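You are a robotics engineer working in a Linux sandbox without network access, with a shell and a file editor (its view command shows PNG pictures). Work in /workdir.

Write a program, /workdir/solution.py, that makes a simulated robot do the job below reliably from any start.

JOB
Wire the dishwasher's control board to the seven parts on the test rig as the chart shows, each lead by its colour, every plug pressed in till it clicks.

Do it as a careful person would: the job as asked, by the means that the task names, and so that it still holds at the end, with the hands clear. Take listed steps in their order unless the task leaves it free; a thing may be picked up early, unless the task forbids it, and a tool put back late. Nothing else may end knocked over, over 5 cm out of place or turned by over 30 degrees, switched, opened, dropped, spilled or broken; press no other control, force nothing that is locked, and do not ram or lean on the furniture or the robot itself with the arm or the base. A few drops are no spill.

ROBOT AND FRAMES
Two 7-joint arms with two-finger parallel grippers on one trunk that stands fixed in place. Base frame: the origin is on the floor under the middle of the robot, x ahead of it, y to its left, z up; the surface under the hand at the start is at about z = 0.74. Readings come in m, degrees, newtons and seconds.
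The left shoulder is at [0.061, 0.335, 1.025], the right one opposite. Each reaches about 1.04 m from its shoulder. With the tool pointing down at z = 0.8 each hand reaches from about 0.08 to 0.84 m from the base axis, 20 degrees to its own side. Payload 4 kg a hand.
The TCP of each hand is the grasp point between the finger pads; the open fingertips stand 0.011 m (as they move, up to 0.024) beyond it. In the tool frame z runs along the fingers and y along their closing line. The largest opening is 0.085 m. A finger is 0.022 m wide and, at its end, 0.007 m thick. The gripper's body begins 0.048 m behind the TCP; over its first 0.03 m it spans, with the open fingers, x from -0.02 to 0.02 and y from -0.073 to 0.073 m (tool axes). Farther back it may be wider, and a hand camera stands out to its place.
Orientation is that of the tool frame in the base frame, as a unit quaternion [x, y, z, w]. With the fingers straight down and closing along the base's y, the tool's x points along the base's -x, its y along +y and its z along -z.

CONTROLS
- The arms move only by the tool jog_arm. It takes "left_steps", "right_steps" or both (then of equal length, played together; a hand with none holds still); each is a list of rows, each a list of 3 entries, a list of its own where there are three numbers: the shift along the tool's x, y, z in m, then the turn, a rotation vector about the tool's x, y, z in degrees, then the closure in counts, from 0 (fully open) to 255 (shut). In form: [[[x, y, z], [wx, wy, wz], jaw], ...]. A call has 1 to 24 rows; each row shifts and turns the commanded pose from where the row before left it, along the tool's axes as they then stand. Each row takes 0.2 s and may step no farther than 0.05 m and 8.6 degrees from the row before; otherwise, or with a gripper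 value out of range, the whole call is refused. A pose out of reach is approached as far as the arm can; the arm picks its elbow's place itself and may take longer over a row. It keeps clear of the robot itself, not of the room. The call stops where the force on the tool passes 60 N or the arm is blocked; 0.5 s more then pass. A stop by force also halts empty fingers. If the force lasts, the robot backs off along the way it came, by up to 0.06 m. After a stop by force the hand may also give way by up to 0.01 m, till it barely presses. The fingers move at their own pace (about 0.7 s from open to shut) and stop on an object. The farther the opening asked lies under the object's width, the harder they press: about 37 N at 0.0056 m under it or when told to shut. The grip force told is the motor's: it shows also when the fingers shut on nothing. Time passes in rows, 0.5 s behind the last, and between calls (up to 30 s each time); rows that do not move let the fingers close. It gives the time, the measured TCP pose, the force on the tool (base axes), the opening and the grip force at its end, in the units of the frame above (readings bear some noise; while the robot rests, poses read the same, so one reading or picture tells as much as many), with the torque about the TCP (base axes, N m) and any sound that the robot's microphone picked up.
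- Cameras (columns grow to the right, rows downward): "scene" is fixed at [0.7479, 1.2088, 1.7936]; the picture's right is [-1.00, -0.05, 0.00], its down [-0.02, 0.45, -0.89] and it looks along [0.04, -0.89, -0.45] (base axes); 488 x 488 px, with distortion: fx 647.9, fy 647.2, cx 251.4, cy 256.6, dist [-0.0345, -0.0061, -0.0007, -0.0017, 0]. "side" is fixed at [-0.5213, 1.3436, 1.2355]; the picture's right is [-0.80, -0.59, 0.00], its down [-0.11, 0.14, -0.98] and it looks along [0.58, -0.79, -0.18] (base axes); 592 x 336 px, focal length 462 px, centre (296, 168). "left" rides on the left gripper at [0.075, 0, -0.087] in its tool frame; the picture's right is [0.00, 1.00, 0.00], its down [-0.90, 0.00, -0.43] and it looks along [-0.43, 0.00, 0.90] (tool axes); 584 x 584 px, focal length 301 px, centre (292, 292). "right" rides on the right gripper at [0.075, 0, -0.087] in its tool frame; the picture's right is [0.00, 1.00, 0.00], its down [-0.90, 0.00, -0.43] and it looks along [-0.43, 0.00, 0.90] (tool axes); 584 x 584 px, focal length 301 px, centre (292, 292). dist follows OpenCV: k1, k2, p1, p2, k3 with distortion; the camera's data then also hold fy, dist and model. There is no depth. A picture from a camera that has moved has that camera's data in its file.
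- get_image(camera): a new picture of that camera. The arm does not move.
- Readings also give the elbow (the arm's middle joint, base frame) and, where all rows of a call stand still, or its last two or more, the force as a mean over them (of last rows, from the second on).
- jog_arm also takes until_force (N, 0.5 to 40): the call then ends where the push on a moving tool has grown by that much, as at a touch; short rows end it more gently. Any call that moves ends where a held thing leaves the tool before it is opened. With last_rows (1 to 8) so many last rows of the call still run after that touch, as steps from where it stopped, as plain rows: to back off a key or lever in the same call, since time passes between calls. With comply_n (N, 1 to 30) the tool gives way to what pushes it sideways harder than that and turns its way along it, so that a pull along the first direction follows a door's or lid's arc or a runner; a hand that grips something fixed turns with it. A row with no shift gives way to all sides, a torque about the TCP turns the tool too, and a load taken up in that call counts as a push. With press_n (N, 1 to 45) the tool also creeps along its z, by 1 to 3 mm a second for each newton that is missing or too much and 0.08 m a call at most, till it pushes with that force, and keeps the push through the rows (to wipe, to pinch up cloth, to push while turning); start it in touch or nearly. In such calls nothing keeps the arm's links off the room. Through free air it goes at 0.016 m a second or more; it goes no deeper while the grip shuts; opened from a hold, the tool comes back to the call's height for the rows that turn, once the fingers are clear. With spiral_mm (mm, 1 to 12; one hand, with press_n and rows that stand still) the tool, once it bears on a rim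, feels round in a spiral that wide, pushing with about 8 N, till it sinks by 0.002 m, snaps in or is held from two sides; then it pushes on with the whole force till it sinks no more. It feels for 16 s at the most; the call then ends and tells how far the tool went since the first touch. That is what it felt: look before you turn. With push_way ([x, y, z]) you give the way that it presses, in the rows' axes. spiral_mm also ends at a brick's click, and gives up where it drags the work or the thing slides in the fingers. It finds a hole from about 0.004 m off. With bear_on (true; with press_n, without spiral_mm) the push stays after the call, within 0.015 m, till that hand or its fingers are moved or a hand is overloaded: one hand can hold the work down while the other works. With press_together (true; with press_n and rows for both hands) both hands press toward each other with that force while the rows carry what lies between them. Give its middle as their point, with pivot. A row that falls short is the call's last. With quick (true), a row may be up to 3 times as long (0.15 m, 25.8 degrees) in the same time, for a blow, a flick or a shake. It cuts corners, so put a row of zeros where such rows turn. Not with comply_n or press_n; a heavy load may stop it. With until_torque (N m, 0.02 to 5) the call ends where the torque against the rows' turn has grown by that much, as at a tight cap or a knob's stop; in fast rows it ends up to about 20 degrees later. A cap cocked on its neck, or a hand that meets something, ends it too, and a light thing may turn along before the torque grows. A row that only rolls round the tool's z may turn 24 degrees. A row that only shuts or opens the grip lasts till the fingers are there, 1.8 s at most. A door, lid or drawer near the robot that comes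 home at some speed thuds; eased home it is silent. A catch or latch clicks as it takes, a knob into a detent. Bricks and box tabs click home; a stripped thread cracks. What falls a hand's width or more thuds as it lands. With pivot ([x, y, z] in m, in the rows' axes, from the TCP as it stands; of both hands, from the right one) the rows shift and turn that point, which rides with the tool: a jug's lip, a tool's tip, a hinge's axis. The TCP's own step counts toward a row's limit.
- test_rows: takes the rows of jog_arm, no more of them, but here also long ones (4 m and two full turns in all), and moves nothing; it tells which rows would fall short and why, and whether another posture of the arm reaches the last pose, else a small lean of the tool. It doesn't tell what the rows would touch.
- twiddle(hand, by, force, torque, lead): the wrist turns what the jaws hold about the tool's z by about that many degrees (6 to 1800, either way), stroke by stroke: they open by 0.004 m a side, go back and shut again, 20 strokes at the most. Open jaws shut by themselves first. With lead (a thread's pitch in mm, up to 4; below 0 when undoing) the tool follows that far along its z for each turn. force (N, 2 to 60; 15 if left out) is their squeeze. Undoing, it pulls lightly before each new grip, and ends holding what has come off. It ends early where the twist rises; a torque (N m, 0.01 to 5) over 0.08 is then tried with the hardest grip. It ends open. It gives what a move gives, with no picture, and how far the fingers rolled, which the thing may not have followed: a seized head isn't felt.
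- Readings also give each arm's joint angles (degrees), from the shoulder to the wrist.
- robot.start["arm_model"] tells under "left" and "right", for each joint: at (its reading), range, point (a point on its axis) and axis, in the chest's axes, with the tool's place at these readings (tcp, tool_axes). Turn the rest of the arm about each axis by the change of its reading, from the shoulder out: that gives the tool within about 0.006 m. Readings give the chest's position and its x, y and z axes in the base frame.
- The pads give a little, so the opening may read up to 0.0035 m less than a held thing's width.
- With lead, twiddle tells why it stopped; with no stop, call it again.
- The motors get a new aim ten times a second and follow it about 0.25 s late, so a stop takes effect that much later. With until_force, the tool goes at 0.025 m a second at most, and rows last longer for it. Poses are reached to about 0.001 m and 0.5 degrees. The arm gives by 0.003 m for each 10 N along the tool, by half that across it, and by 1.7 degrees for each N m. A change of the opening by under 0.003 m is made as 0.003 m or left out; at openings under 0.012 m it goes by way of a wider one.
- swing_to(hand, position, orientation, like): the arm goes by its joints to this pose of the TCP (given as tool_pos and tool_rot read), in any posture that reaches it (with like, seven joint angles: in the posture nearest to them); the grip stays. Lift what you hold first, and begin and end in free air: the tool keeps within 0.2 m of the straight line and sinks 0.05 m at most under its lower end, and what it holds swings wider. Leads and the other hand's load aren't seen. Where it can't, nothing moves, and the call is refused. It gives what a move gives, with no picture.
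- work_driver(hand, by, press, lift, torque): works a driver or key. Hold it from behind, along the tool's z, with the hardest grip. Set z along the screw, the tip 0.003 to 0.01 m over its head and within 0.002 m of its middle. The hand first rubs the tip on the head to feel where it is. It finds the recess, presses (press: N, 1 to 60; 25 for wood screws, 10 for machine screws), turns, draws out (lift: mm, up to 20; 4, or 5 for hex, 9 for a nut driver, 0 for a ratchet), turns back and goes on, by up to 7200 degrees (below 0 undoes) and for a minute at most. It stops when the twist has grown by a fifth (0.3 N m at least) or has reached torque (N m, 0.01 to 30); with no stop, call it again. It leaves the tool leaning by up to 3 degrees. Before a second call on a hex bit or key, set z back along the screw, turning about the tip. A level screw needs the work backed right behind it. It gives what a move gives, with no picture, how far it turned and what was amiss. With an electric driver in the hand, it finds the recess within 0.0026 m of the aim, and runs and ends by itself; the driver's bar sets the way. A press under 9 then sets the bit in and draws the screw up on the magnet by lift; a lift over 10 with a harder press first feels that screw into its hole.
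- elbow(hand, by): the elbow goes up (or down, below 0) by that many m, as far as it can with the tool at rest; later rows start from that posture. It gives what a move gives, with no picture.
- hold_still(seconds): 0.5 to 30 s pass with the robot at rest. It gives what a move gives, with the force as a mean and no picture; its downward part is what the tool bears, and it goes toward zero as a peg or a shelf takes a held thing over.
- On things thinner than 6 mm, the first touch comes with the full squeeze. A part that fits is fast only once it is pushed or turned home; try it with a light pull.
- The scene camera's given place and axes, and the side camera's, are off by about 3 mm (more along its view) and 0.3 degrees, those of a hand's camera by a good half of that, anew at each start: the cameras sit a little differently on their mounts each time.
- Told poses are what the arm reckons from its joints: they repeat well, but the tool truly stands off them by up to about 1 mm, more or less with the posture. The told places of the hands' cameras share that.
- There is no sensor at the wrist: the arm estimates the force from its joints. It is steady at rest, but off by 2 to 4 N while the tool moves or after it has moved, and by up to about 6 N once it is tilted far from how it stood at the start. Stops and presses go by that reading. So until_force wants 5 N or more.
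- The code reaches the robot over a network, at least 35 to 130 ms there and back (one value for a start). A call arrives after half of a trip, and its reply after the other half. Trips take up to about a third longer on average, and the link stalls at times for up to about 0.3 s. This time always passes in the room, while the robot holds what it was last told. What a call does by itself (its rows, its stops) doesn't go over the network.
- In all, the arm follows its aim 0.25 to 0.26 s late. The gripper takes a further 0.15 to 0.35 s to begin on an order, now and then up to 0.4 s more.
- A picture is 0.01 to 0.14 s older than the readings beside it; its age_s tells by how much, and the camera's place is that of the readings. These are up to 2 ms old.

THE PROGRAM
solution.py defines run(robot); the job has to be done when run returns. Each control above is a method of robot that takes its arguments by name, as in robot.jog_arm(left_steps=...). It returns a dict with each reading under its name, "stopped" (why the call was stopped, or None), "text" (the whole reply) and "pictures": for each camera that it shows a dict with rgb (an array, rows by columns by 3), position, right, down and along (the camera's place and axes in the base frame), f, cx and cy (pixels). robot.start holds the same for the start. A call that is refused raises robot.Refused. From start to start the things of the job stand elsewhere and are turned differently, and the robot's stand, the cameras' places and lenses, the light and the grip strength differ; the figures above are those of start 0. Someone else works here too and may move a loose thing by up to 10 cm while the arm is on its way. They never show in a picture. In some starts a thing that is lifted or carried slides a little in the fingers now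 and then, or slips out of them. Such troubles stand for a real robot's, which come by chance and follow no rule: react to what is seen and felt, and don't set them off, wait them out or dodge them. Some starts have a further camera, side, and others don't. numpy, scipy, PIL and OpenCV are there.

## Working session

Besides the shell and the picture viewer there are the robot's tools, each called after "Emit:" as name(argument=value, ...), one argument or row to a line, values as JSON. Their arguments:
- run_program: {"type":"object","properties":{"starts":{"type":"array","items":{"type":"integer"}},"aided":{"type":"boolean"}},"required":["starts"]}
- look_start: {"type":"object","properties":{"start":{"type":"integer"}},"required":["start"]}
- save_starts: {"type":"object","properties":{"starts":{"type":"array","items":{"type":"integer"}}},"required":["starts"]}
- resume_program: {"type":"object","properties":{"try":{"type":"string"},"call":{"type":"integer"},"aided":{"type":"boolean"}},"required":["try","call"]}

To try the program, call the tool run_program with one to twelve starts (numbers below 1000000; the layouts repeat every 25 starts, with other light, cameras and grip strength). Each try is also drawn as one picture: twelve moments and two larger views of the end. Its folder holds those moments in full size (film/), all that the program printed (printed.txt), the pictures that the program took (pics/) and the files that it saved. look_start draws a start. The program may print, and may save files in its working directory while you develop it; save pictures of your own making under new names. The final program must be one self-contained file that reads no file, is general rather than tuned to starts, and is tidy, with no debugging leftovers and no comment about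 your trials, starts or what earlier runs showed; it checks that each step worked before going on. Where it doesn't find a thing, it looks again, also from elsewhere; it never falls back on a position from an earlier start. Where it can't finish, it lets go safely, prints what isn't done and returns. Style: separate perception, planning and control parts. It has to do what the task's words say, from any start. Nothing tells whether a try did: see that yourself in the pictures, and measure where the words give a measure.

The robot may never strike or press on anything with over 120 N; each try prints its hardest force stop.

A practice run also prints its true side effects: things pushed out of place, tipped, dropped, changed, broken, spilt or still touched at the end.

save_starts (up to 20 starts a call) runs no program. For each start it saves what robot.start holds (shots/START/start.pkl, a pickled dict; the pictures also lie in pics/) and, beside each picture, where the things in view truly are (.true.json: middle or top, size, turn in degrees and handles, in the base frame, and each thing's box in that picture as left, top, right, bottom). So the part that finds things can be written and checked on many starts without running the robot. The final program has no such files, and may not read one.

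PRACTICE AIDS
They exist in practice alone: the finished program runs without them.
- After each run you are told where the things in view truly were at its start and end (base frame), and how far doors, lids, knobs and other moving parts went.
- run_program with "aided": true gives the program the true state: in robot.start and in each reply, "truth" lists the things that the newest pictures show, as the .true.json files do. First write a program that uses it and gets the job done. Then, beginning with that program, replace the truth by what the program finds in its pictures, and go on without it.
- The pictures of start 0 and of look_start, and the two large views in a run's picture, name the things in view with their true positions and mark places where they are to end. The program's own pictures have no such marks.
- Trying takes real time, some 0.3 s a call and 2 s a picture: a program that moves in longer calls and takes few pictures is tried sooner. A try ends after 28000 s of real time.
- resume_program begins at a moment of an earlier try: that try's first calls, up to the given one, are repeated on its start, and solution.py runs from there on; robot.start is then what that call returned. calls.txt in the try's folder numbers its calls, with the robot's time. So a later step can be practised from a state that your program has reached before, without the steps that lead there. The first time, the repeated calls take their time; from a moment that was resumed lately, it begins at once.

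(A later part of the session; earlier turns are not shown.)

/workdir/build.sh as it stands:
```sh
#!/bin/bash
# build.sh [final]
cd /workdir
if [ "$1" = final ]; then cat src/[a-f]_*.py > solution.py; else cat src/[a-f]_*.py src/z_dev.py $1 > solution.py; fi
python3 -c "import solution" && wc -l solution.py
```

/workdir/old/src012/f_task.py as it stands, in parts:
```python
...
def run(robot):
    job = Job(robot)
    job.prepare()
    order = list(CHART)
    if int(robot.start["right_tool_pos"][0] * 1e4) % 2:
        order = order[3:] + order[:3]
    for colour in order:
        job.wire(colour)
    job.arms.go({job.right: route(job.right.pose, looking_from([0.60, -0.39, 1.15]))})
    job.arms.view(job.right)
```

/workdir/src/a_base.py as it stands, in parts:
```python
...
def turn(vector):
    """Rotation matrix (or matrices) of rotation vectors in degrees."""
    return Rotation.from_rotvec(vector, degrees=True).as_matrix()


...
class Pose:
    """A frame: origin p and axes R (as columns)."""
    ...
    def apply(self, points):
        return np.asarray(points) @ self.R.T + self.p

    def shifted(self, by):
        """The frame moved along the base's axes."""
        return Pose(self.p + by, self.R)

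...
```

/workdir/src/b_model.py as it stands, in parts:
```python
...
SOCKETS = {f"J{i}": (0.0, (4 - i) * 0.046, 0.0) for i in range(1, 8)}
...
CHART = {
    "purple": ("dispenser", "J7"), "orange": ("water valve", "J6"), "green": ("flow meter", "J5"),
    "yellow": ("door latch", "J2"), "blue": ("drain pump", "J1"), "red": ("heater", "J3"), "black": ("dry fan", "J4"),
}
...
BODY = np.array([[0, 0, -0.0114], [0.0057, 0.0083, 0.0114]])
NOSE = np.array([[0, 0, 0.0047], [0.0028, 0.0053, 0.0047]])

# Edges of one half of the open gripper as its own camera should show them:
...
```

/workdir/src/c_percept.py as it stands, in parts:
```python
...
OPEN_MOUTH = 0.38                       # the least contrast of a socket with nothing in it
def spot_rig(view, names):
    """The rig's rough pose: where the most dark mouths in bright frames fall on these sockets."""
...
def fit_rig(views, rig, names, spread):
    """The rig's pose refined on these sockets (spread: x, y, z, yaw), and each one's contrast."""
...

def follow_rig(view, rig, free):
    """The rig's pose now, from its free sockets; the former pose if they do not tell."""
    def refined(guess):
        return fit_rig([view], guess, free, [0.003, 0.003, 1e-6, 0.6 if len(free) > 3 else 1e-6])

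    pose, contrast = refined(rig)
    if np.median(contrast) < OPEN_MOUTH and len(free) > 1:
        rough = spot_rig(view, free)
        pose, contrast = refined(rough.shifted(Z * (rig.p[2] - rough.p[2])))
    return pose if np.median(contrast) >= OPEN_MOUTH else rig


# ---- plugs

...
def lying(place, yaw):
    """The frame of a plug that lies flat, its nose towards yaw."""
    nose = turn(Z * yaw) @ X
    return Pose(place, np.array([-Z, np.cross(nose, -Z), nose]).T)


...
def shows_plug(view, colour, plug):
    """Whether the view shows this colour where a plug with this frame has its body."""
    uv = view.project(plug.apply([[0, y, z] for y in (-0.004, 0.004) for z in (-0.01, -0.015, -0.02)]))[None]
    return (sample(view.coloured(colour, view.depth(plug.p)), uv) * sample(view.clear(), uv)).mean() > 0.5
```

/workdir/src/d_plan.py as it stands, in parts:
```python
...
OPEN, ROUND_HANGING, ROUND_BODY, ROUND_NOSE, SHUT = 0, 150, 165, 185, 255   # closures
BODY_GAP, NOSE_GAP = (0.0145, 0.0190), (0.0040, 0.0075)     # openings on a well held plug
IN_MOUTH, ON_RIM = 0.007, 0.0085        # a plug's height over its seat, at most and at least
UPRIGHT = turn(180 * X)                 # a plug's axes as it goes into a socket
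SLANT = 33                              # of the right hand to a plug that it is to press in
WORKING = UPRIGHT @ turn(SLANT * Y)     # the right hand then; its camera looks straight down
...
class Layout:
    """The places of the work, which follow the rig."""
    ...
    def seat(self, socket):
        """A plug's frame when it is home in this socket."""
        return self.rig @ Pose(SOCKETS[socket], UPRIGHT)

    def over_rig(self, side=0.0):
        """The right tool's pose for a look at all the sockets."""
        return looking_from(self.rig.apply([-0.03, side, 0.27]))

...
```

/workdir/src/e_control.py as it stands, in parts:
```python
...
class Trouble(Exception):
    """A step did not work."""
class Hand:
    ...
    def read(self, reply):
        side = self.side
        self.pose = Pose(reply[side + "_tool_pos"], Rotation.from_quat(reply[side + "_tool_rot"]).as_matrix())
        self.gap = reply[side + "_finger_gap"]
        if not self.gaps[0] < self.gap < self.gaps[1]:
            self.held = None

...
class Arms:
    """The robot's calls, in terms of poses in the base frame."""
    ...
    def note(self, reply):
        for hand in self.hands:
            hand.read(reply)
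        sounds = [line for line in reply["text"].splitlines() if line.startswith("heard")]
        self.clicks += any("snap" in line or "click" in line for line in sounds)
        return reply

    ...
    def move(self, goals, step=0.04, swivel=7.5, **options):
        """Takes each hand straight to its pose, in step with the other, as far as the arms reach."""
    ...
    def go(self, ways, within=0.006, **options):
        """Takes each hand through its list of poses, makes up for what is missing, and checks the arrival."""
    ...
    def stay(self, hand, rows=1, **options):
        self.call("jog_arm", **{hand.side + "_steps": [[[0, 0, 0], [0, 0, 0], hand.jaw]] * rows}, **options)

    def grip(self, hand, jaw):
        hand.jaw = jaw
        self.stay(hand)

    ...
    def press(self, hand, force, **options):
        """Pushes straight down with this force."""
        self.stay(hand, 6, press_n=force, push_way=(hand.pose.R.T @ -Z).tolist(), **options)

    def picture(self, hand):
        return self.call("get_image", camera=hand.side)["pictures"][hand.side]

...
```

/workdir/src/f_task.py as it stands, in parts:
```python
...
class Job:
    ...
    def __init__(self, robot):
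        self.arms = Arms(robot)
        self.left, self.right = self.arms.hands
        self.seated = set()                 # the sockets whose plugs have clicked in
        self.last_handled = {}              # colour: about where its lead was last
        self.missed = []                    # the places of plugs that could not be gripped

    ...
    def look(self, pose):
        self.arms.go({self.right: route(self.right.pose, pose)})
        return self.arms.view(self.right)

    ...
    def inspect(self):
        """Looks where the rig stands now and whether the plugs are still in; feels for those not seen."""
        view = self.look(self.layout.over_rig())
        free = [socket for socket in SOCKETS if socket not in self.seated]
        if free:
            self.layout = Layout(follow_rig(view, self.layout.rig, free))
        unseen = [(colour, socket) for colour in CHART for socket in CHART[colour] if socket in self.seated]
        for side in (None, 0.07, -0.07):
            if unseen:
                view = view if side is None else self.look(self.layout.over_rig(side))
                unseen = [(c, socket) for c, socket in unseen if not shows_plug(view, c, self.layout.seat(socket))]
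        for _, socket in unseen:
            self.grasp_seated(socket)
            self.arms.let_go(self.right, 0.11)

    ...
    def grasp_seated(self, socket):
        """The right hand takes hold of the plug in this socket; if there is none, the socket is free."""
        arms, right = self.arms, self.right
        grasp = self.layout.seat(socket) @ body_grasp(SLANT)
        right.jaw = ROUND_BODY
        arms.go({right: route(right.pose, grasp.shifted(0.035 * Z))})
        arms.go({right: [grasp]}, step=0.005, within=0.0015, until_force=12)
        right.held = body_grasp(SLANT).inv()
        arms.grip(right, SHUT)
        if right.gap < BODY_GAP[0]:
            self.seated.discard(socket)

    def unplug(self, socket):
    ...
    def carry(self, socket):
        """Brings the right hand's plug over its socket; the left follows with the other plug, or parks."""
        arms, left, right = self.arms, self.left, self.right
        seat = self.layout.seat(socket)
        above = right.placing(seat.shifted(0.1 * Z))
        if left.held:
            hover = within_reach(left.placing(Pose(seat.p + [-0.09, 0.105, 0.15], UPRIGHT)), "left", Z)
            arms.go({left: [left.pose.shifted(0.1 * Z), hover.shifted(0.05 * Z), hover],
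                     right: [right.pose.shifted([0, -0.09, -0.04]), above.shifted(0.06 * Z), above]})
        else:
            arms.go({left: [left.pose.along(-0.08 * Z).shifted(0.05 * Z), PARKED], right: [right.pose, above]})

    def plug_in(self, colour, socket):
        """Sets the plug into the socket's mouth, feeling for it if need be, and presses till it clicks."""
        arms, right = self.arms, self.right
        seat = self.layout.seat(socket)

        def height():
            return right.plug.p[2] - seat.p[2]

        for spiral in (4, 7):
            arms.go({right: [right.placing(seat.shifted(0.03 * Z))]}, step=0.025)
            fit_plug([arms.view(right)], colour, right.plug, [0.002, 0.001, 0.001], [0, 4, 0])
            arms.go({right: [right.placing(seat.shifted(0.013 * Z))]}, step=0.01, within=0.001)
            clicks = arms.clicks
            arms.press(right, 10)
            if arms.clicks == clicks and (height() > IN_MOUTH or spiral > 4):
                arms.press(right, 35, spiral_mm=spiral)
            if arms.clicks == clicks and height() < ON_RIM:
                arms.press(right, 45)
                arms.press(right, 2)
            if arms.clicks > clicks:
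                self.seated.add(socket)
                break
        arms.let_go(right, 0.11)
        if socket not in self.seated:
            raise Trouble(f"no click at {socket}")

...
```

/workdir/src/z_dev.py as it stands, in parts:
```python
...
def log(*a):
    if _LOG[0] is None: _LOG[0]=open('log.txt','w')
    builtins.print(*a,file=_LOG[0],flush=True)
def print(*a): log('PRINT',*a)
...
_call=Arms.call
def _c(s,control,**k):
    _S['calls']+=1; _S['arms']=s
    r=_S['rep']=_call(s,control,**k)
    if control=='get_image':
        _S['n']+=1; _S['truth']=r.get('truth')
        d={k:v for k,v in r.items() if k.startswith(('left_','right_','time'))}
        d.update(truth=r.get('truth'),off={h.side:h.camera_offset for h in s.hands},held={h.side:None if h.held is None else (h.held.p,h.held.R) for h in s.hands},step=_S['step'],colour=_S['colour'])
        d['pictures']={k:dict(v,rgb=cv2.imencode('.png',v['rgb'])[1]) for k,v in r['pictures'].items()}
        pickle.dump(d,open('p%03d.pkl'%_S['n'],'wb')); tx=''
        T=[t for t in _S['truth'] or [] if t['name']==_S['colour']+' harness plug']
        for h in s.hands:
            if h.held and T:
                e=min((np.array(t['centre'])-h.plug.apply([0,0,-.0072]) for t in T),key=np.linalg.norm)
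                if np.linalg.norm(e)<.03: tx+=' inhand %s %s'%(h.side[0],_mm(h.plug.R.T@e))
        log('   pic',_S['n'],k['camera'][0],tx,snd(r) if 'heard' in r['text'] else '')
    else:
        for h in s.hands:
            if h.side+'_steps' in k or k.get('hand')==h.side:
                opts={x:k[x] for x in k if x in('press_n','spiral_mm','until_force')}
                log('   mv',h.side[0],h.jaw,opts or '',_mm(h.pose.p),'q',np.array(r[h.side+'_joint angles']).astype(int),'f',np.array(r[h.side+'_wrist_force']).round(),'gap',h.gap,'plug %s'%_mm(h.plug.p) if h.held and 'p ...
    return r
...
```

```bash
cd /workdir && python3 - <<'E'
p='src/c_percept.py'; s=open(p).read()
a=s.index('def follow_rig'); b=s.index('# ---- plugs')
s=s[:a]+s[b:]
s+='''

def follow_rig(view, rig, seated):
    """The rig's pose now, from its free sockets; seated tells the colours in the others."""
    free = [name for name in SOCKETS if name not in seated]

    def refined(guess):
        pose, contrast = fit_rig([view], guess, free, [0.003, 0.003, 1e-6, 0.6 if len(free) > 3 else 1e-6])
        pose = pose if np.median(contrast) > OPEN_MOUTH else guess
        plugs = [shows_plug(view, colour, pose @ Pose(SOCKETS[name], UPRIGHT)) for name, colour in seated.items()]
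        return sum(contrast > OPEN_MOUTH) + sum(plugs), pose

    if not free:
        return rig
    found = [refined(rig)]
    if found[0][0] <= len(SOCKETS) / 2:
        rough = spot_rig(view, free)
        found.append(refined(rough.shifted(Z * (rig.p[2] - rough.p[2]))))
    return max(found, key=lambda fit: fit[0])[1]
'''
open(p,'w').write(s)
p='src/d_plan.py'; s=open(p).read()
l="UPRIGHT = turn(180 * X)                 # a plug's axes as it goes into a socket\n"
assert l in s
s=s.replace(l,''); open(p,'w').write(s)
p='src/b_model.py'; s=open(p).read()
s=s.replace("NOSE = np.array([[0, 0, 0.0047], [0.0028, 0.0053, 0.0047]])\n","NOSE = np.array([[0, 0, 0.0047], [0.0028, 0.0053, 0.0047]])\n"+l); open(p,'w').write(s)
p='src/f_task.py'; s=open(p).read()
s=s.replace("self.seated = set()                 # the sockets whose plugs have clicked in","self.seated = {}                    # socket: the colour of the plug that has clicked into it")
s=s.replace('''        free = [socket for socket in SOCKETS if socket not in self.seated]
        if free:
            self.layout = Layout(follow_rig(view, self.layout.rig, free))
        unseen = [(colour, socket) for colour in CHART for socket in CHART[colour] if socket in self.seated]
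        for side in (None, 0.07, -0.07):
            if unseen:
                view = view if side is None else self.look(self.layout.over_rig(side))
                unseen = [(c, socket) for c, socket in unseen if not shows_plug(view, c, self.layout.seat(socket))]
        for _, socket in unseen:
''','''        self.layout = layout = Layout(follow_rig(view, self.layout.rig, self.seated))
        unseen = list(self.seated)
        for side in (0, 0.07, -0.07):
            if side and unseen:
                view = self.look(layout.over_rig(side))
            unseen = [socket for socket in unseen if not shows_plug(view, self.seated[socket], layout.seat(socket))]
        for socket in unseen:
''')
s=s.replace('''        if right.gap < BODY_GAP[0]:
            self.seated.discard(socket)
''','''        if right.gap < BODY_GAP[0]:
            del self.seated[socket]
''')
s=s.replace('''        self.seated.discard(socket)
        self.arms.go(''','''        del self.seated[socket]
        self.arms.go(''')
s=s.replace("self.seated.add(socket)","self.seated[socket] = colour")
s=s.replace('''                arms.press(right, 45)
                arms.press(right, 2)
''','''                arms.press(right, 45)
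            arms.press(right, 2)
''')
s=s.replace('''            arms.go({left: [left.pose.shifted(0.1 * Z), hover.shifted(0.05 * Z), hover],
                     right: [right.pose.shifted([0, -0.09, -0.04]), above.shifted(0.06 * Z), above]})
''','''            if right.pose.p[2] > 1.05:
                arms.move({left: left.pose.shifted(0.1 * Z), right: right.pose.shifted([0, -0.09, -0.04])})
            arms.go({left: [hover.shifted(0.05 * Z), hover], right: [above.shifted(0.06 * Z), above]})
''')
open(p,'w').write(s)
E
python3 -c "
from tools import *
print({i:int(round(st(i)['right_tool_pos'][1]*-1e4)) for i in range(27)})"
cat > inj.py <<'E'


# ---- dev: forced drops, to exercise the recoveries. (colour, step, nth entry into the step, nth jog in it, hand)
import tools as _unused if False else None
E
cat > inj.py <<'E'


# ---- dev: forced drops, to exercise the recoveries. (colour, step, nth entry into the step, nth jog in it, hand)
_PLANS=PLANS_HERE
_I={'plan':[],'entry':{},'jog':0}
def _count(name):
    f=getattr(Job,name)
    def g(self,*a,**k):
        col=a[0] if a and a[0] in CHART else _S['colour']
        _I['entry'][col,name]=_I['entry'].get((col,name),0)+1; _I['jog']=0
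        return f(self,*a,**k)
    setattr(Job,name,g)
for _n in 'pick regrip catch carry plug_in take unplug'.split(): _count(_n)
_move=Arms.move
def _m(s,*a,**k):
    _move(s,*a,**k); _I['jog']+=1
    for it in list(_I['plan']):
        c,st,n,j,side=it
        if (c,st,n,j)==(_S['colour'],_S['step'],_I['entry'].get((c,st)),_I['jog']):
            _I['plan'].remove(it); log('## FORCED DROP',it)
            for h in s.hands:
                if h.side[0] in side: s.grip(h,120); s.stay(h,3); s.grip(h,SHUT)
            raise Trouble('forced drop')
Arms.move=_m
_run2=run
def run(robot):
    _I['plan']=list(_PLANS.get(int(round(robot.start['right_tool_pos'][1]*-1e4)),[]))
    _run2(robot)
E
cat > mkinj.py <<'E'
import sys
from tools import *
def mk(plans):
    P={int(round(st(i)['right_tool_pos'][1]*-1e4)):v for i,v in plans.items()}
    open('inj_now.py','w').write(open('inj.py').read().replace('PLANS_HERE',repr(P)))
E
python3 -c "
from mkinj import mk
mk({0:[('purple','carry',2,2,'r'),('green','regrip',1,3,'r'),('blue','carry',1,2,'l'),('black','carry',2,2,'r')],
    9:[('purple','catch',1,2,'r'),('orange','carry',1,2,'r'),('yellow','carry',2,2,'r'),('blue','regrip',1,2,'r'),('red','regrip',1,3,'r')]})"; ./build.sh inj_now.py
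```

```text
{0: 5544, 1: 5221, 2: 3861, 3: 5057, 4: 4155, 5: 4117, 6: 5534, 7: 4897, 8: 4684, 9: 4650, 10: 4137, 11: 5094, 12: 4889, 13: 4335, 14: 4501, 15: 4744, 16: 5307, 17: 4201, 18: 4858, 19: 4260, 20: 5385, 21: 4911, 22: 5319, 23: 4502, 24: 5905, 25: 3946, 26: 4280}
1082 solution.py
```

Emit:
run_program(
  starts=[0,9,2,24,5,19],
  aided=true,
)

```text
start 0: the program ran to its end; ended at 11 s after 2 calls; force stops 0; side effects: none; picture: runs/013_start0/film.png
truly, at the start (base frame, m): yellow harness lead middle [0.6, 0.013, 0.747]; yellow harness plug middle [0.581, -0.083, 0.75], turned -99.0 degrees; yellow harness plug middle [0.619, -0.083, 0.75], turned -88.0 degrees; blue harness lead middle [0.635, -0.754, 0.747]; blue harness plug middle [0.616, -0.658, 0.75], turned -90.0 degrees; blue harness plug middle [0.654, -0.658, 0.75], turned -92.0 degrees; green harness lead middle [0.672, 0.012, 0.747]; green harness plug middle [0.653, -0.084, 0.75], turned -93.0 degrees; green harness plug middle [0.691, -0.084, 0.75], turned -96.0 degrees; red harness lead middle [0.707, -0.753, 0.747]; red harness plug middle [0.688, -0.658, 0.75], turned -88.0 degrees; red harness plug middle [0.726, -0.658, 0.75], turned -87.0 degrees; purple harness lead middle [0.744, 0.012, 0.747]; purple harness plug middle [0.725, -0.084, 0.75], turned -99.0 degrees; purple harness plug middle [0.763, -0.084, 0.75], turned -88.0 degrees; black harness lead middle [0.779, -0.754, 0.747]
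truly, at the end (base frame, m): yellow harness lead middle [0.6, 0.013, 0.747]; yellow harness plug middle [0.581, -0.083, 0.75], turned -99.0 degrees; yellow harness plug middle [0.619, -0.083, 0.75], turned -88.0 degrees; blue harness lead middle [0.635, -0.754, 0.747]; blue harness plug middle [0.616, -0.658, 0.75], turned -90.0 degrees; blue harness plug middle [0.654, -0.658, 0.75], turned -92.0 degrees; green harness lead middle [0.672, 0.012, 0.747]; green harness plug middle [0.653, -0.084, 0.75], turned -93.0 degrees; green harness plug middle [0.691, -0.084, 0.75], turned -96.0 degrees; red harness lead middle [0.707, -0.753, 0.747]; red harness plug middle [0.688, -0.658, 0.75], turned -88.0 degrees; red harness plug middle [0.726, -0.658, 0.75], turned -87.0 degrees; purple harness lead middle [0.744, 0.012, 0.747]; purple harness plug middle [0.725, -0.084, 0.75], turned -99.0 degrees; purple harness plug middle [0.763, -0.084, 0.75], turned -88.0 degrees; black harness lead middle [0.779, -0.754, 0.747]
, line 583, in read
    self.pose = Pose(reply[side + "_tool_pos"], Rotation.from_quat(reply[side + "_tool_rot"]).as_matrix())
                     ~~~~~^^^^^^^^^^^^^^^^^^^^
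KeyError: 'left_tool_pos'

start 9: the program ran to its end; ended at 11 s after 2 calls; force stops 0; side effects: none; picture: runs/013_start9/film.png
truly, at the start (base frame, m): yellow harness lead middle [0.599, -0.007, 0.747]; yellow harness plug middle [0.58, -0.103, 0.75], turned -98.0 degrees; yellow harness plug middle [0.618, -0.103, 0.75], turned -89.0 degrees; blue harness lead middle [0.63, -0.762, 0.747]; blue harness plug middle [0.614, -0.666, 0.75], turned -91.0 degrees; blue harness plug middle [0.652, -0.667, 0.75], turned -93.0 degrees; green harness lead middle [0.671, -0.007, 0.747]; green harness plug middle [0.652, -0.103, 0.75], turned -92.0 degrees; green harness plug middle [0.69, -0.103, 0.75], turned -96.0 degrees; red harness lead middle [0.702, -0.764, 0.747]; red harness plug middle [0.686, -0.668, 0.75], turned -90.0 degrees; red harness plug middle [0.724, -0.669, 0.75], turned -89.0 degrees; purple harness lead middle [0.743, -0.007, 0.747]; purple harness plug middle [0.724, -0.103, 0.75], turned -98.0 degrees; purple harness plug middle [0.762, -0.103, 0.75], turned -89.0 degrees; black harness lead middle [0.774, -0.766, 0.747]
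truly, at the end (base frame, m): yellow harness lead middle [0.599, -0.007, 0.747]; yellow harness plug middle [0.58, -0.103, 0.75], turned -98.0 degrees; yellow harness plug middle [0.618, -0.103, 0.75], turned -89.0 degrees; blue harness lead middle [0.63, -0.762, 0.747]; blue harness plug middle [0.614, -0.666, 0.75], turned -91.0 degrees; blue harness plug middle [0.652, -0.667, 0.75], turned -93.0 degrees; green harness lead middle [0.671, -0.007, 0.747]; green harness plug middle [0.652, -0.103, 0.75], turned -92.0 degrees; green harness plug middle [0.69, -0.103, 0.75], turned -96.0 degrees; red harness lead middle [0.702, -0.764, 0.747]; red harness plug middle [0.686, -0.668, 0.75], turned -90.0 degrees; red harness plug middle [0.724, -0.669, 0.75], turned -89.0 degrees; purple harness lead middle [0.743, -0.007, 0.747]; purple harness plug middle [0.724, -0.103, 0.75], turned -98.0 degrees; purple harness plug middle [0.762, -0.103, 0.75], turned -89.0 degrees; black harness lead middle [0.774, -0.766, 0.747]
, line 583, in read
    self.pose = Pose(reply[side + "_tool_pos"], Rotation.from_quat(reply[side + "_tool_rot"]).as_matrix())
                     ~~~~~^^^^^^^^^^^^^^^^^^^^
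KeyError: 'left_tool_pos'

start 2: the program ran to its end; ended at 11 s after 2 calls; force stops 0; side effects: none; picture: runs/013_start2/film.png
truly, at the start (base frame, m): yellow harness lead middle [0.591, -0.009, 0.747]; yellow harness plug middle [0.574, -0.105, 0.75], turned -97.0 degrees; yellow harness plug middle [0.612, -0.104, 0.75], turned -87.0 degrees; blue harness lead middle [0.636, -0.748, 0.747]; blue harness plug middle [0.615, -0.652, 0.75], turned -89.0 degrees; blue harness plug middle [0.653, -0.652, 0.75], turned -90.0 degrees; green harness lead middle [0.663, -0.007, 0.747]; green harness plug middle [0.646, -0.104, 0.75], turned -91.0 degrees; green harness plug middle [0.684, -0.103, 0.75], turned -94.0 degrees; red harness lead middle [0.707, -0.746, 0.747]; red harness plug middle [0.687, -0.651, 0.75], turned -87.0 degrees; red harness plug middle [0.725, -0.65, 0.75], turned -86.0 degrees; purple harness lead middle [0.735, -0.005, 0.747]; purple harness plug middle [0.718, -0.102, 0.75], turned -97.0 degrees; purple harness plug middle [0.756, -0.101, 0.75], turned -87.0 degrees; black harness lead middle [0.78, -0.745, 0.747]
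truly, at the end (base frame, m): yellow harness lead middle [0.591, -0.009, 0.747]; yellow harness plug middle [0.574, -0.105, 0.75], turned -97.0 degrees; yellow harness plug middle [0.612, -0.104, 0.75], turned -87.0 degrees; blue harness lead middle [0.636, -0.748, 0.747]; blue harness plug middle [0.615, -0.652, 0.75], turned -89.0 degrees; blue harness plug middle [0.653, -0.652, 0.75], turned -90.0 degrees; green harness lead middle [0.663, -0.007, 0.747]; green harness plug middle [0.646, -0.104, 0.75], turned -91.0 degrees; green harness plug middle [0.684, -0.103, 0.75], turned -94.0 degrees; red harness lead middle [0.707, -0.746, 0.747]; red harness plug middle [0.687, -0.651, 0.75], turned -87.0 degrees; red harness plug middle [0.725, -0.65, 0.75], turned -86.0 degrees; purple harness lead middle [0.735, -0.005, 0.747]; purple harness plug middle [0.718, -0.102, 0.75], turned -97.0 degrees; purple harness plug middle [0.756, -0.101, 0.75], turned -87.0 degrees; black harness lead middle [0.78, -0.745, 0.747]
, line 583, in read
    self.pose = Pose(reply[side + "_tool_pos"], Rotation.from_quat(reply[side + "_tool_rot"]).as_matrix())
                     ~~~~~^^^^^^^^^^^^^^^^^^^^
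KeyError: 'left_tool_pos'

start 24: the program ran to its end; ended at 15 s after 2 calls; force stops 0; side effects: none; picture: runs/013_start24/film.png
truly, at the start (base frame, m): yellow harness lead middle [0.594, -0.068, 0.747]; yellow harness plug middle [0.576, -0.164, 0.75], turned -98.0 degrees; yellow harness plug middle [0.614, -0.164, 0.75], turned -88.0 degrees; blue harness lead middle [0.632, -0.825, 0.747]; blue harness plug middle [0.613, -0.729, 0.75], turned -90.0 degrees; blue harness plug middle [0.651, -0.729, 0.75], turned -92.0 degrees; green harness lead middle [0.666, -0.068, 0.747]; green harness plug middle [0.648, -0.164, 0.75], turned -92.0 degrees; green harness plug middle [0.686, -0.163, 0.75], turned -95.0 degrees; red harness lead middle [0.703, -0.825, 0.747]; red harness plug middle [0.685, -0.729, 0.75], turned -88.0 degrees; red harness plug middle [0.723, -0.729, 0.75], turned -88.0 degrees; purple harness lead middle [0.738, -0.067, 0.747]; purple harness plug middle [0.72, -0.163, 0.75], turned -98.0 degrees; purple harness plug middle [0.758, -0.163, 0.75], turned -88.0 degrees; black harness lead middle [0.776, -0.825, 0.747]
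truly, at the end (base frame, m): yellow harness lead middle [0.594, -0.068, 0.747]; yellow harness plug middle [0.576, -0.164, 0.75], turned -98.0 degrees; yellow harness plug middle [0.614, -0.164, 0.75], turned -88.0 degrees; blue harness lead middle [0.632, -0.825, 0.747]; blue harness plug middle [0.613, -0.729, 0.75], turned -90.0 degrees; blue harness plug middle [0.651, -0.729, 0.75], turned -92.0 degrees; green harness lead middle [0.666, -0.068, 0.747]; green harness plug middle [0.648, -0.164, 0.75], turned -92.0 degrees; green harness plug middle [0.686, -0.163, 0.75], turned -95.0 degrees; red harness lead middle [0.703, -0.825, 0.747]; red harness plug middle [0.685, -0.729, 0.75], turned -88.0 degrees; red harness plug middle [0.723, -0.729, 0.75], turned -88.0 degrees; purple harness lead middle [0.738, -0.067, 0.747]; purple harness plug middle [0.72, -0.163, 0.75], turned -98.0 degrees; purple harness plug middle [0.758, -0.163, 0.75], turned -88.0 degrees; black harness lead middle [0.776, -0.825, 0.747]
, line 583, in read
    self.pose = Pose(reply[side + "_tool_pos"], Rotation.from_quat(reply[side + "_tool_rot"]).as_matrix())
                     ~~~~~^^^^^^^^^^^^^^^^^^^^
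KeyError: 'left_tool_pos'

start 5: the program ran to its end; ended at 13 s after 2 calls; force stops 0; side effects: none; picture: runs/013_start5/film.png
truly, at the start (base frame, m): yellow harness lead middle [0.595, 0.001, 0.747]; yellow harness plug middle [0.581, -0.096, 0.75], turned -96.0 degrees; yellow harness plug middle [0.619, -0.094, 0.75], turned -86.0 degrees; blue harness lead middle [0.641, -0.757, 0.747]; blue harness plug middle [0.616, -0.662, 0.75], turned -86.0 degrees; blue harness plug middle [0.654, -0.66, 0.75], turned -88.0 degrees; green harness lead middle [0.667, 0.004, 0.747]; green harness plug middle [0.653, -0.093, 0.75], turned -90.0 degrees; green harness plug middle [0.691, -0.091, 0.75], turned -93.0 degrees; red harness lead middle [0.712, -0.753, 0.747]; purple harness lead middle [0.739, 0.007, 0.747]; purple harness plug middle [0.725, -0.09, 0.75], turned -96.0 degrees; purple harness plug middle [0.763, -0.088, 0.75], turned -86.0 degrees; black harness lead middle [0.785, -0.749, 0.747]; orange harness lead middle [0.811, 0.01, 0.747]; orange harness plug middle [0.797, -0.087, 0.75], turned -96.0 degrees
truly, at the end (base frame, m): yellow harness lead middle [0.595, 0.001, 0.747]; yellow harness plug middle [0.581, -0.096, 0.75], turned -96.0 degrees; yellow harness plug middle [0.619, -0.094, 0.75], turned -86.0 degrees; blue harness lead middle [0.641, -0.757, 0.747]; blue harness plug middle [0.616, -0.662, 0.75], turned -86.0 degrees; blue harness plug middle [0.654, -0.66, 0.75], turned -88.0 degrees; green harness lead middle [0.667, 0.004, 0.747]; green harness plug middle [0.653, -0.093, 0.75], turned -90.0 degrees; green harness plug middle [0.691, -0.091, 0.75], turned -93.0 degrees; red harness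 lead middle [0.712, -0.753, 0.747]; purple harness lead middle [0.739, 0.007, 0.747]; purple harness plug middle [0.725, -0.09, 0.75], turned -96.0 degrees; purple harness plug middle [0.763, -0.088, 0.75], turned -86.0 degrees; black harness lead middle [0.785, -0.749, 0.747]; black harness plug middle [0.76, -0.654, 0.75], turned -91.0 degrees; orange harness lead middle [0.811, 0.01, 0.747]
, line 583, in read
    self.pose = Pose(reply[side + "_tool_pos"], Rotation.from_quat(reply[side + "_tool_rot"]).as_matrix())
                     ~~~~~^^^^^^^^^^^^^^^^^^^^
KeyError: 'left_tool_pos'

start 19: the program ran to its end; ended at 11 s after 2 calls; force stops 0; side effects: none; picture: runs/013_start19/film.png
truly, at the start (base frame, m): yellow harness lead middle [0.592, -0.006, 0.747]; yellow harness plug middle [0.582, -0.103, 0.75], turned -93.0 degrees; yellow harness plug middle [0.62, -0.099, 0.75], turned -83.0 degrees; blue harness lead middle [0.634, -0.789, 0.747]; blue harness plug middle [0.617, -0.693, 0.75], turned -91.0 degrees; blue harness plug middle [0.655, -0.694, 0.75], turned -93.0 degrees; green harness lead middle [0.664, 0.001, 0.747]; green harness plug middle [0.654, -0.096, 0.75], turned -88.0 degrees; green harness plug middle [0.692, -0.093, 0.75], turned -91.0 degrees; red harness lead middle [0.706, -0.79, 0.747]; red harness plug middle [0.689, -0.694, 0.75], turned -89.0 degrees; red harness plug middle [0.727, -0.695, 0.75], turned -88.0 degrees; purple harness lead middle [0.736, 0.007, 0.747]; purple harness plug middle [0.725, -0.09, 0.75], turned -93.0 degrees; purple harness plug middle [0.763, -0.087, 0.75], turned -83.0 degrees; black harness lead middle [0.778, -0.792, 0.747]
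truly, at the end (base frame, m): yellow harness lead middle [0.592, -0.006, 0.747]; yellow harness plug middle [0.582, -0.103, 0.75], turned -93.0 degrees; yellow harness plug middle [0.62, -0.099, 0.75], turned -83.0 degrees; blue harness lead middle [0.634, -0.789, 0.747]; blue harness plug middle [0.617, -0.693, 0.75], turned -91.0 degrees; blue harness plug middle [0.655, -0.694, 0.75], turned -93.0 degrees; green harness lead middle [0.664, 0.001, 0.747]; green harness plug middle [0.654, -0.096, 0.75], turned -88.0 degrees; green harness plug middle [0.692, -0.093, 0.75], turned -91.0 degrees; red harness lead middle [0.706, -0.79, 0.747]; red harness plug middle [0.689, -0.694, 0.75], turned -89.0 degrees; red harness plug middle [0.727, -0.695, 0.75], turned -88.0 degrees; purple harness lead middle [0.736, 0.007, 0.747]; purple harness plug middle [0.725, -0.09, 0.75], turned -93.0 degrees; purple harness plug middle [0.763, -0.087, 0.75], turned -83.0 degrees; black harness lead middle [0.778, -0.792, 0.747]
, line 583, in read
    self.pose = Pose(reply[side + "_tool_pos"], Rotation.from_quat(reply[side + "_tool_rot"]).as_matrix())
                     ~~~~~^^^^^^^^^^^^^^^^^^^^
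KeyError: 'left_tool_pos'
```

```bash
cd /workdir && python3 - <<'E'
p='src/e_control.py'; s=open(p).read()
s=s.replace('''        for hand in self.hands:
            hand.read(reply)
        sounds''','''        for hand in self.hands:
            if hand.side + "_tool_pos" in reply:
                hand.read(reply)
        sounds''')
open(p,'w').write(s)
p='src/z_dev.py'; s=open(p).read()
s=s.replace("r=_S['rep']=_call(s,control,**k)","r=_call(s,control,**k)\n    if 'time_s' in r and 'left_tool_pos' in r: _S['rep']=r")
s=s.replace("d={k:v for k,v in r.items() if k.startswith","d={k:v for k,v in (_S['rep'] or s.robot.start).items() if k.startswith")
open(p,'w').write(s)
E
cat > mock.py <<'E'
# kinematic smoke test: python3 mock.py N  (random misses, drops, failed looks)
import sys,os,random,numpy as np
sys.path.insert(0,'/workdir'); import solution as S
from tools import *
from scipy.spatial.transform import Rotation as Ro
os.makedirs('/tmp/mock',exist_ok=True); os.chdir('/tmp/mock')
class R:
    class Refused(Exception): pass
    def __init__(s,seed,p):
        s.start=st(0); s.r=random.Random(seed); s.p=p; s.t=0; s.low=9
        s.P={h:S.Pose(s.start[h+'_tool_pos'],Ro.from_quat(s.start[h+'_tool_rot']).as_matrix()) for h in('left','right')}; s.g={'left':.085,'right':.085}; s.j={'left':0,'right':0}
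    def rep(s,stop=None,text=''):
        d=dict(stopped=stop,text=text,time_s=round(s.t,1))
        for h in s.P: d.update({h+'_tool_pos':s.P[h].p,h+'_tool_rot':Ro.from_matrix(s.P[h].R).as_quat(),h+'_finger_gap':s.g[h],h+'_wrist_force':[0,0,0],h+'_joint angles':[0]*7})
        return d
    def swing_to(s,hand,position,orientation,like=None): s.P[hand]=S.Pose(position,Ro.from_quat(orientation).as_matrix()); return s.rep()
    def get_image(s,camera): return dict(text='',stopped=None,pictures={camera:dict(s.start['pictures'][camera],rgb=np.zeros((20,20,3),np.uint8))})
    def jog_arm(s,left_steps=None,right_steps=None,**k):
        stop=None; text=''
        assert not(left_steps and right_steps) or len(left_steps)==len(right_steps)
        for h,rows in(('left',left_steps),('right',right_steps)):
            if rows is None: continue
            assert 0<len(rows)<=24; s.t+=.2*len(rows)+.6
            for a,w,j in rows:
                assert np.linalg.norm(a)<=.05 and np.linalg.norm(w)<=8.6
                s.P[h]=s.P[h]@S.Pose(a,S.turn(w))
                if j!=s.j[h]: s.j[h]=j; s.g[h]=(0 if s.r.random()<s.p*2 else .006 if h=='left' else .0168) if j==255 else .085*(1-j/255)
                s.low=min(s.low,s.P[h].apply([0,0,.0245])[2])
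            if s.j[h]==255 and s.g[h]>0 and s.r.random()<s.p/3: s.g[h]=0; stop='the held thing left the tool'
            if k.get('press_n',0)==10: s.P[h]=s.P[h].shifted([0,0,-s.r.choice([.004,.0085,.0085])])
            if k.get('press_n',0)>30 and s.r.random()>s.p*4: text='heard: snap'
        if s.r.random()<s.p/20: stop='blocked'
        return s.rep(stop,text)
class V:
    n=0
    def __init__(s,*a): pass
rig=S.Pose([.58,-.39,.78])
S.View=V; S.camera_offset=lambda p:np.zeros(3); S.spot_rig=lambda *a:rig; S.fit_rig=lambda *a:(rig,np.ones(14)); S.follow_rig=lambda v,r,*a,**k:r
def fp(v,c,g,*a,**k): return g,1.0
S.fit_plug=fp
for seed in range(int(sys.argv[1])):
    r=R(seed,[0,.03,.1][min(seed,1+seed%2)])
    S.shows_plug=lambda *a:r.r.random()>r.p*3
    S.lying_plugs=lambda v,c,*a,**k:[] if r.r.random()<r.p*3 else [S.lying([.68,-.1,.75],-90) if c in'yellow green purple orange' else S.lying([.68,-.66,.75],90)]
    S.hanging_plug=lambda v,c,g,*a:(S.Pose(g.p,S.turn(S.Z*r.r.choice([10,20,-60]))@g.R),1.0)
    out=[]; S.print=lambda *a:out.append(a[0])
    (getattr(S,'_run',S.run))(r); 
    print(seed,'t',int(r.t),'low %.3f'%r.low,'troubles',sum('lead:' in o for o in out),[o[:40] for o in out if 'lead:' not in o][:2])
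E
./build.sh inj_now.py && python3 mock.py 5
```

```text
1084 solution.py
0 t 608 low 0.746 troubles 0 []
1 t 664 low 0.746 troubles 3 []
2 t 735 low 0.746 troubles 3 []
3 t 1101 low 0.746 troubles 32 ['Not done: the purple lead is not plugged', 'Not done: the orange lead is not plugged']
4 t 717 low 0.746 troubles 2 []
```

Emit:
run_program(
  starts=[0,9,2,24,5,19],
  aided=true,
)

```text
start 0: the program ran to its end; ended at 1018 s after 702 calls; force stops 1, the hardest at 60 N; side effects: tr black lead is still touched; picture: runs/014_start0/film.png
truly, at the start (base frame, m): yellow harness lead middle [0.6, 0.013, 0.747]; yellow harness plug middle [0.581, -0.083, 0.75], turned -99.0 degrees; yellow harness plug middle [0.619, -0.083, 0.75], turned -88.0 degrees; blue harness lead middle [0.635, -0.754, 0.747]; blue harness plug middle [0.616, -0.658, 0.75], turned -90.0 degrees; blue harness plug middle [0.654, -0.658, 0.75], turned -92.0 degrees; green harness lead middle [0.672, 0.012, 0.747]; green harness plug middle [0.653, -0.084, 0.75], turned -93.0 degrees; green harness plug middle [0.691, -0.084, 0.75], turned -96.0 degrees; red harness lead middle [0.707, -0.753, 0.747]; red harness plug middle [0.688, -0.658, 0.75], turned -88.0 degrees; red harness plug middle [0.726, -0.658, 0.75], turned -87.0 degrees; purple harness lead middle [0.744, 0.012, 0.747]; purple harness plug middle [0.725, -0.084, 0.75], turned -99.0 degrees; purple harness plug middle [0.763, -0.084, 0.75], turned -88.0 degrees; black harness lead middle [0.779, -0.754, 0.747]
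truly, at the end (base frame, m): yellow harness lead middle [0.714, -0.089, 0.761]; yellow harness plug middle [0.632, -0.108, 0.756], turned -127.0 degrees; yellow harness plug middle [0.672, -0.176, 0.75], turned -61.0 degrees; blue harness lead middle [0.675, -0.245, 0.8]; blue harness plug middle [0.752, -0.271, 0.782], turned 0.0 degrees; blue harness plug middle [0.578, -0.249, 0.788], turned 179.0 degrees; green harness lead middle [0.553, -0.139, 0.762]; green harness plug middle [0.63, -0.177, 0.751], turned 29.0 degrees; green harness plug middle [0.607, -0.148, 0.75], turned -9.0 degrees; red harness lead middle [0.677, -0.353, 0.805]; red harness plug middle [0.749, -0.391, 0.782], turned 0.0 degrees; red harness plug middle [0.576, -0.341, 0.788], turned 179.0 degrees; purple harness lead middle [0.567, -0.101, 0.753]; purple harness plug middle [0.561, -0.137, 0.753], turned 148.0 degrees; purple harness plug middle [0.65, -0.143, 0.754], turned 174.0 degrees; black harness lead middle [0.575, 0.247, 1.031]

start 9: the program ran to its end; ended at 1199 s after 808 calls; force stops 1, the hardest at 60 N; side effects: none; picture: runs/014_start9/film.png
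truly, at the start (base frame, m): yellow harness lead middle [0.599, -0.007, 0.747]; yellow harness plug middle [0.58, -0.103, 0.75], turned -98.0 degrees; yellow harness plug middle [0.618, -0.103, 0.75], turned -89.0 degrees; blue harness lead middle [0.63, -0.762, 0.747]; blue harness plug middle [0.614, -0.666, 0.75], turned -91.0 degrees; blue harness plug middle [0.652, -0.667, 0.75], turned -93.0 degrees; green harness lead middle [0.671, -0.007, 0.747]; green harness plug middle [0.652, -0.103, 0.75], turned -92.0 degrees; green harness plug middle [0.69, -0.103, 0.75], turned -96.0 degrees; red harness lead middle [0.702, -0.764, 0.747]; red harness plug middle [0.686, -0.668, 0.75], turned -90.0 degrees; red harness plug middle [0.724, -0.669, 0.75], turned -89.0 degrees; purple harness lead middle [0.743, -0.007, 0.747]; purple harness plug middle [0.724, -0.103, 0.75], turned -98.0 degrees; purple harness plug middle [0.762, -0.103, 0.75], turned -89.0 degrees; black harness lead middle [0.774, -0.766, 0.747]
truly, at the end (base frame, m): yellow harness lead middle [0.514, -0.151, 0.7]; yellow harness plug middle [0.543, -0.148, 0.75], turned 118.0 degrees; yellow harness plug middle [0.503, -0.152, 0.561], turned 129.0 degrees; blue harness lead middle [0.676, -0.232, 0.802]; blue harness plug middle [0.749, -0.256, 0.782], turned 1.0 degrees; blue harness plug middle [0.575, -0.237, 0.788], turned -179.0 degrees; green harness lead middle [0.628, -0.35, 0.868]; green harness plug middle [0.674, -0.325, 0.783], turned 180.0 degrees; green harness plug middle [0.575, -0.42, 0.79], turned 0.0 degrees; red harness lead middle [0.513, -0.185, 0.759]; red harness plug middle [0.584, -0.178, 0.763], turned 104.0 degrees; red harness plug middle [0.548, -0.173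, 0.77], turned 100.0 degrees; purple harness lead middle [0.607, -0.206, 0.778]; purple harness plug middle [0.579, -0.164, 0.75], turned 103.0 degrees; purple harness plug middle [0.627, -0.123, 0.751], turned 62.0 degrees; black harness lead middle [0.706, -0.201, 0.797]

start 2: the program ran to its end; ended at 962 s after 672 calls; force stops 0; side effects: none; picture: runs/014_start2/film.png
truly, at the start (base frame, m): yellow harness lead middle [0.591, -0.009, 0.747]; yellow harness plug middle [0.574, -0.105, 0.75], turned -97.0 degrees; yellow harness plug middle [0.612, -0.104, 0.75], turned -87.0 degrees; blue harness lead middle [0.636, -0.748, 0.747]; blue harness plug middle [0.615, -0.652, 0.75], turned -89.0 degrees; blue harness plug middle [0.653, -0.652, 0.75], turned -90.0 degrees; green harness lead middle [0.663, -0.007, 0.747]; green harness plug middle [0.646, -0.104, 0.75], turned -91.0 degrees; green harness plug middle [0.684, -0.103, 0.75], turned -94.0 degrees; red harness lead middle [0.707, -0.746, 0.747]; red harness plug middle [0.687, -0.651, 0.75], turned -87.0 degrees; red harness plug middle [0.725, -0.65, 0.75], turned -86.0 degrees; purple harness lead middle [0.735, -0.005, 0.747]; purple harness plug middle [0.718, -0.102, 0.75], turned -97.0 degrees; purple harness plug middle [0.756, -0.101, 0.75], turned -87.0 degrees; black harness lead middle [0.78, -0.745, 0.747]
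truly, at the end (base frame, m): yellow harness lead middle [0.515, -0.033, 0.848]; yellow harness plug middle [0.532, 0.021, 0.79], turned -170.0 degrees; yellow harness plug middle [0.443, -0.052, 0.794], turned 11.0 degrees; blue harness lead middle [0.531, 0.008, 0.806]; blue harness plug middle [0.611, 0.003, 0.79], turned 10.0 degrees; blue harness plug middle [0.435, -0.007, 0.795], turned -169.0 degrees; green harness lead middle [0.531, -0.145, 0.845]; green harness plug middle [0.548, -0.078, 0.787], turned -170.0 degrees; green harness plug middle [0.464, -0.188, 0.79], turned 11.0 degrees; red harness lead middle [0.552, -0.088, 0.809]; red harness plug middle [0.63, -0.115, 0.787], turned 11.0 degrees; red harness plug middle [0.45, -0.097, 0.792], turned -170.0 degrees; purple harness lead middle [0.543, -0.243, 0.81]; purple harness plug middle [0.564, -0.176, 0.785], turned -170.0 degrees; purple harness plug middle [0.479, -0.279, 0.787], turned 11.0 degrees; black harness lead middle [0.6, -0.077, 0.774]

start 24: the program ran to its end; ended at 910 s after 575 calls; force stops 0; side effects: none; picture: runs/014_start24/film.png
truly, at the start (base frame, m): yellow harness lead middle [0.594, -0.068, 0.747]; yellow harness plug middle [0.576, -0.164, 0.75], turned -98.0 degrees; yellow harness plug middle [0.614, -0.164, 0.75], turned -88.0 degrees; blue harness lead middle [0.632, -0.825, 0.747]; blue harness plug middle [0.613, -0.729, 0.75], turned -90.0 degrees; blue harness plug middle [0.651, -0.729, 0.75], turned -92.0 degrees; green harness lead middle [0.666, -0.068, 0.747]; green harness plug middle [0.648, -0.164, 0.75], turned -92.0 degrees; green harness plug middle [0.686, -0.163, 0.75], turned -95.0 degrees; red harness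 lead middle [0.703, -0.825, 0.747]; red harness plug middle [0.685, -0.729, 0.75], turned -88.0 degrees; red harness plug middle [0.723, -0.729, 0.75], turned -88.0 degrees; purple harness lead middle [0.738, -0.067, 0.747]; purple harness plug middle [0.72, -0.163, 0.75], turned -98.0 degrees; purple harness plug middle [0.758, -0.163, 0.75], turned -88.0 degrees; black harness lead middle [0.776, -0.825, 0.747]
truly, at the end (base frame, m): yellow harness lead middle [0.6, -0.209, 0.756]; yellow harness plug middle [0.617, -0.259, 0.767], turned 82.0 degrees; yellow harness plug middle [0.542, -0.229, 0.75], turned 0.0 degrees; blue harness lead middle [0.681, -0.3, 0.802]; blue harness plug middle [0.756, -0.325, 0.782], turned 1.0 degrees; blue harness plug middle [0.581, -0.305, 0.788], turned -180.0 degrees; green harness lead middle [0.656, -0.459, 0.819]; green harness plug middle [0.68, -0.394, 0.782], turned -179.0 degrees; green harness plug middle [0.58, -0.489, 0.788], turned 2.0 degrees; red harness lead middle [0.681, -0.405, 0.804]; red harness plug middle [0.755, -0.445, 0.782], turned 0.0 degrees; red harness plug middle [0.58, -0.397, 0.788], turned 180.0 degrees; purple harness lead middle [0.65, -0.559, 0.813]; purple harness plug middle [0.68, -0.495, 0.782], turned 180.0 degrees; purple harness plug middle [0.579, -0.582, 0.788], turned 2.0 degrees; black harness lead middle [0.685, -0.49, 0.813]

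start 5: the program ran to its end; ended at 739 s after 517 calls; force stops 3, the hardest at 67 N; side effects: none; picture: runs/014_start5/film.png
truly, at the start (base frame, m): yellow harness lead middle [0.595, 0.001, 0.747]; yellow harness plug middle [0.581, -0.096, 0.75], turned -96.0 degrees; yellow harness plug middle [0.619, -0.094, 0.75], turned -86.0 degrees; blue harness lead middle [0.641, -0.757, 0.747]; blue harness plug middle [0.616, -0.662, 0.75], turned -86.0 degrees; blue harness plug middle [0.654, -0.66, 0.75], turned -88.0 degrees; green harness lead middle [0.667, 0.004, 0.747]; green harness plug middle [0.653, -0.093, 0.75], turned -90.0 degrees; green harness plug middle [0.691, -0.091, 0.75], turned -93.0 degrees; red harness lead middle [0.712, -0.753, 0.747]; purple harness lead middle [0.739, 0.007, 0.747]; purple harness plug middle [0.725, -0.09, 0.75], turned -96.0 degrees; purple harness plug middle [0.763, -0.088, 0.75], turned -86.0 degrees; black harness lead middle [0.785, -0.749, 0.747]; orange harness lead middle [0.811, 0.01, 0.747]; orange harness plug middle [0.797, -0.087, 0.75], turned -96.0 degrees
truly, at the end (base frame, m): yellow harness lead middle [0.671, -0.261, 0.829]; yellow harness plug middle [0.698, -0.208, 0.782], turned -179.0 degrees; yellow harness plug middle [0.598, -0.265, 0.788], turned 1.0 degrees; blue harness lead middle [0.701, -0.215, 0.803]; blue harness plug middle [0.774, -0.237, 0.783], turned 1.0 degrees; blue harness plug middle [0.599, -0.22, 0.788], turned -179.0 degrees; green harness lead middle [0.675, -0.373, 0.82]; green harness plug middle [0.699, -0.308, 0.782], turned -178.0 degrees; green harness plug middle [0.599, -0.404, 0.788], turned 2.0 degrees; red harness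 lead middle [0.7, -0.318, 0.804]; red harness plug middle [0.774, -0.357, 0.782], turned 2.0 degrees; red harness plug middle [0.599, -0.312, 0.788], turned -178.0 degrees; purple harness lead middle [0.669, -0.473, 0.814]; purple harness plug middle [0.699, -0.408, 0.782], turned -180.0 degrees; purple harness plug middle [0.599, -0.496, 0.788], turned 2.0 degrees; black harness lead middle [0.705, -0.402, 0.815]

start 19: the program ran to its end; ended at 710 s after 501 calls; force stops 3, the hardest at 60 N; side effects: none; picture: runs/014_start19/film.png
truly, at the start (base frame, m): yellow harness lead middle [0.592, -0.006, 0.747]; yellow harness plug middle [0.582, -0.103, 0.75], turned -93.0 degrees; yellow harness plug middle [0.62, -0.099, 0.75], turned -83.0 degrees; blue harness lead middle [0.634, -0.789, 0.747]; blue harness plug middle [0.617, -0.693, 0.75], turned -91.0 degrees; blue harness plug middle [0.655, -0.694, 0.75], turned -93.0 degrees; green harness lead middle [0.664, 0.001, 0.747]; green harness plug middle [0.654, -0.096, 0.75], turned -88.0 degrees; green harness plug middle [0.692, -0.093, 0.75], turned -91.0 degrees; red harness lead middle [0.706, -0.79, 0.747]; red harness plug middle [0.689, -0.694, 0.75], turned -89.0 degrees; red harness plug middle [0.727, -0.695, 0.75], turned -88.0 degrees; purple harness lead middle [0.736, 0.007, 0.747]; purple harness plug middle [0.725, -0.09, 0.75], turned -93.0 degrees; purple harness plug middle [0.763, -0.087, 0.75], turned -83.0 degrees; black harness lead middle [0.778, -0.792, 0.747]
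truly, at the end (base frame, m): yellow harness lead middle [0.656, -0.3, 0.827]; yellow harness plug middle [0.68, -0.248, 0.782], turned 180.0 degrees; yellow harness plug middle [0.578, -0.303, 0.788], turned -1.0 degrees; blue harness lead middle [0.684, -0.255, 0.803]; blue harness plug middle [0.754, -0.279, 0.782], turned 0.0 degrees; blue harness plug middle [0.58, -0.256, 0.788], turned 179.0 degrees; green harness lead middle [0.651, -0.41, 0.818]; green harness plug middle [0.677, -0.347, 0.782], turned -180.0 degrees; green harness plug middle [0.575, -0.44, 0.788], turned 1.0 degrees; red harness lead middle [0.68, -0.354, 0.832]; red harness plug middle [0.751, -0.399, 0.782], turned -1.0 degrees; red harness plug middle [0.577, -0.349, 0.788], turned 179.0 degrees; purple harness lead middle [0.644, -0.509, 0.811]; purple harness plug middle [0.675, -0.447, 0.782], turned -180.0 degrees; purple harness plug middle [0.572, -0.533, 0.788], turned 1.0 degrees; black harness lead middle [0.68, -0.442, 0.814]
```

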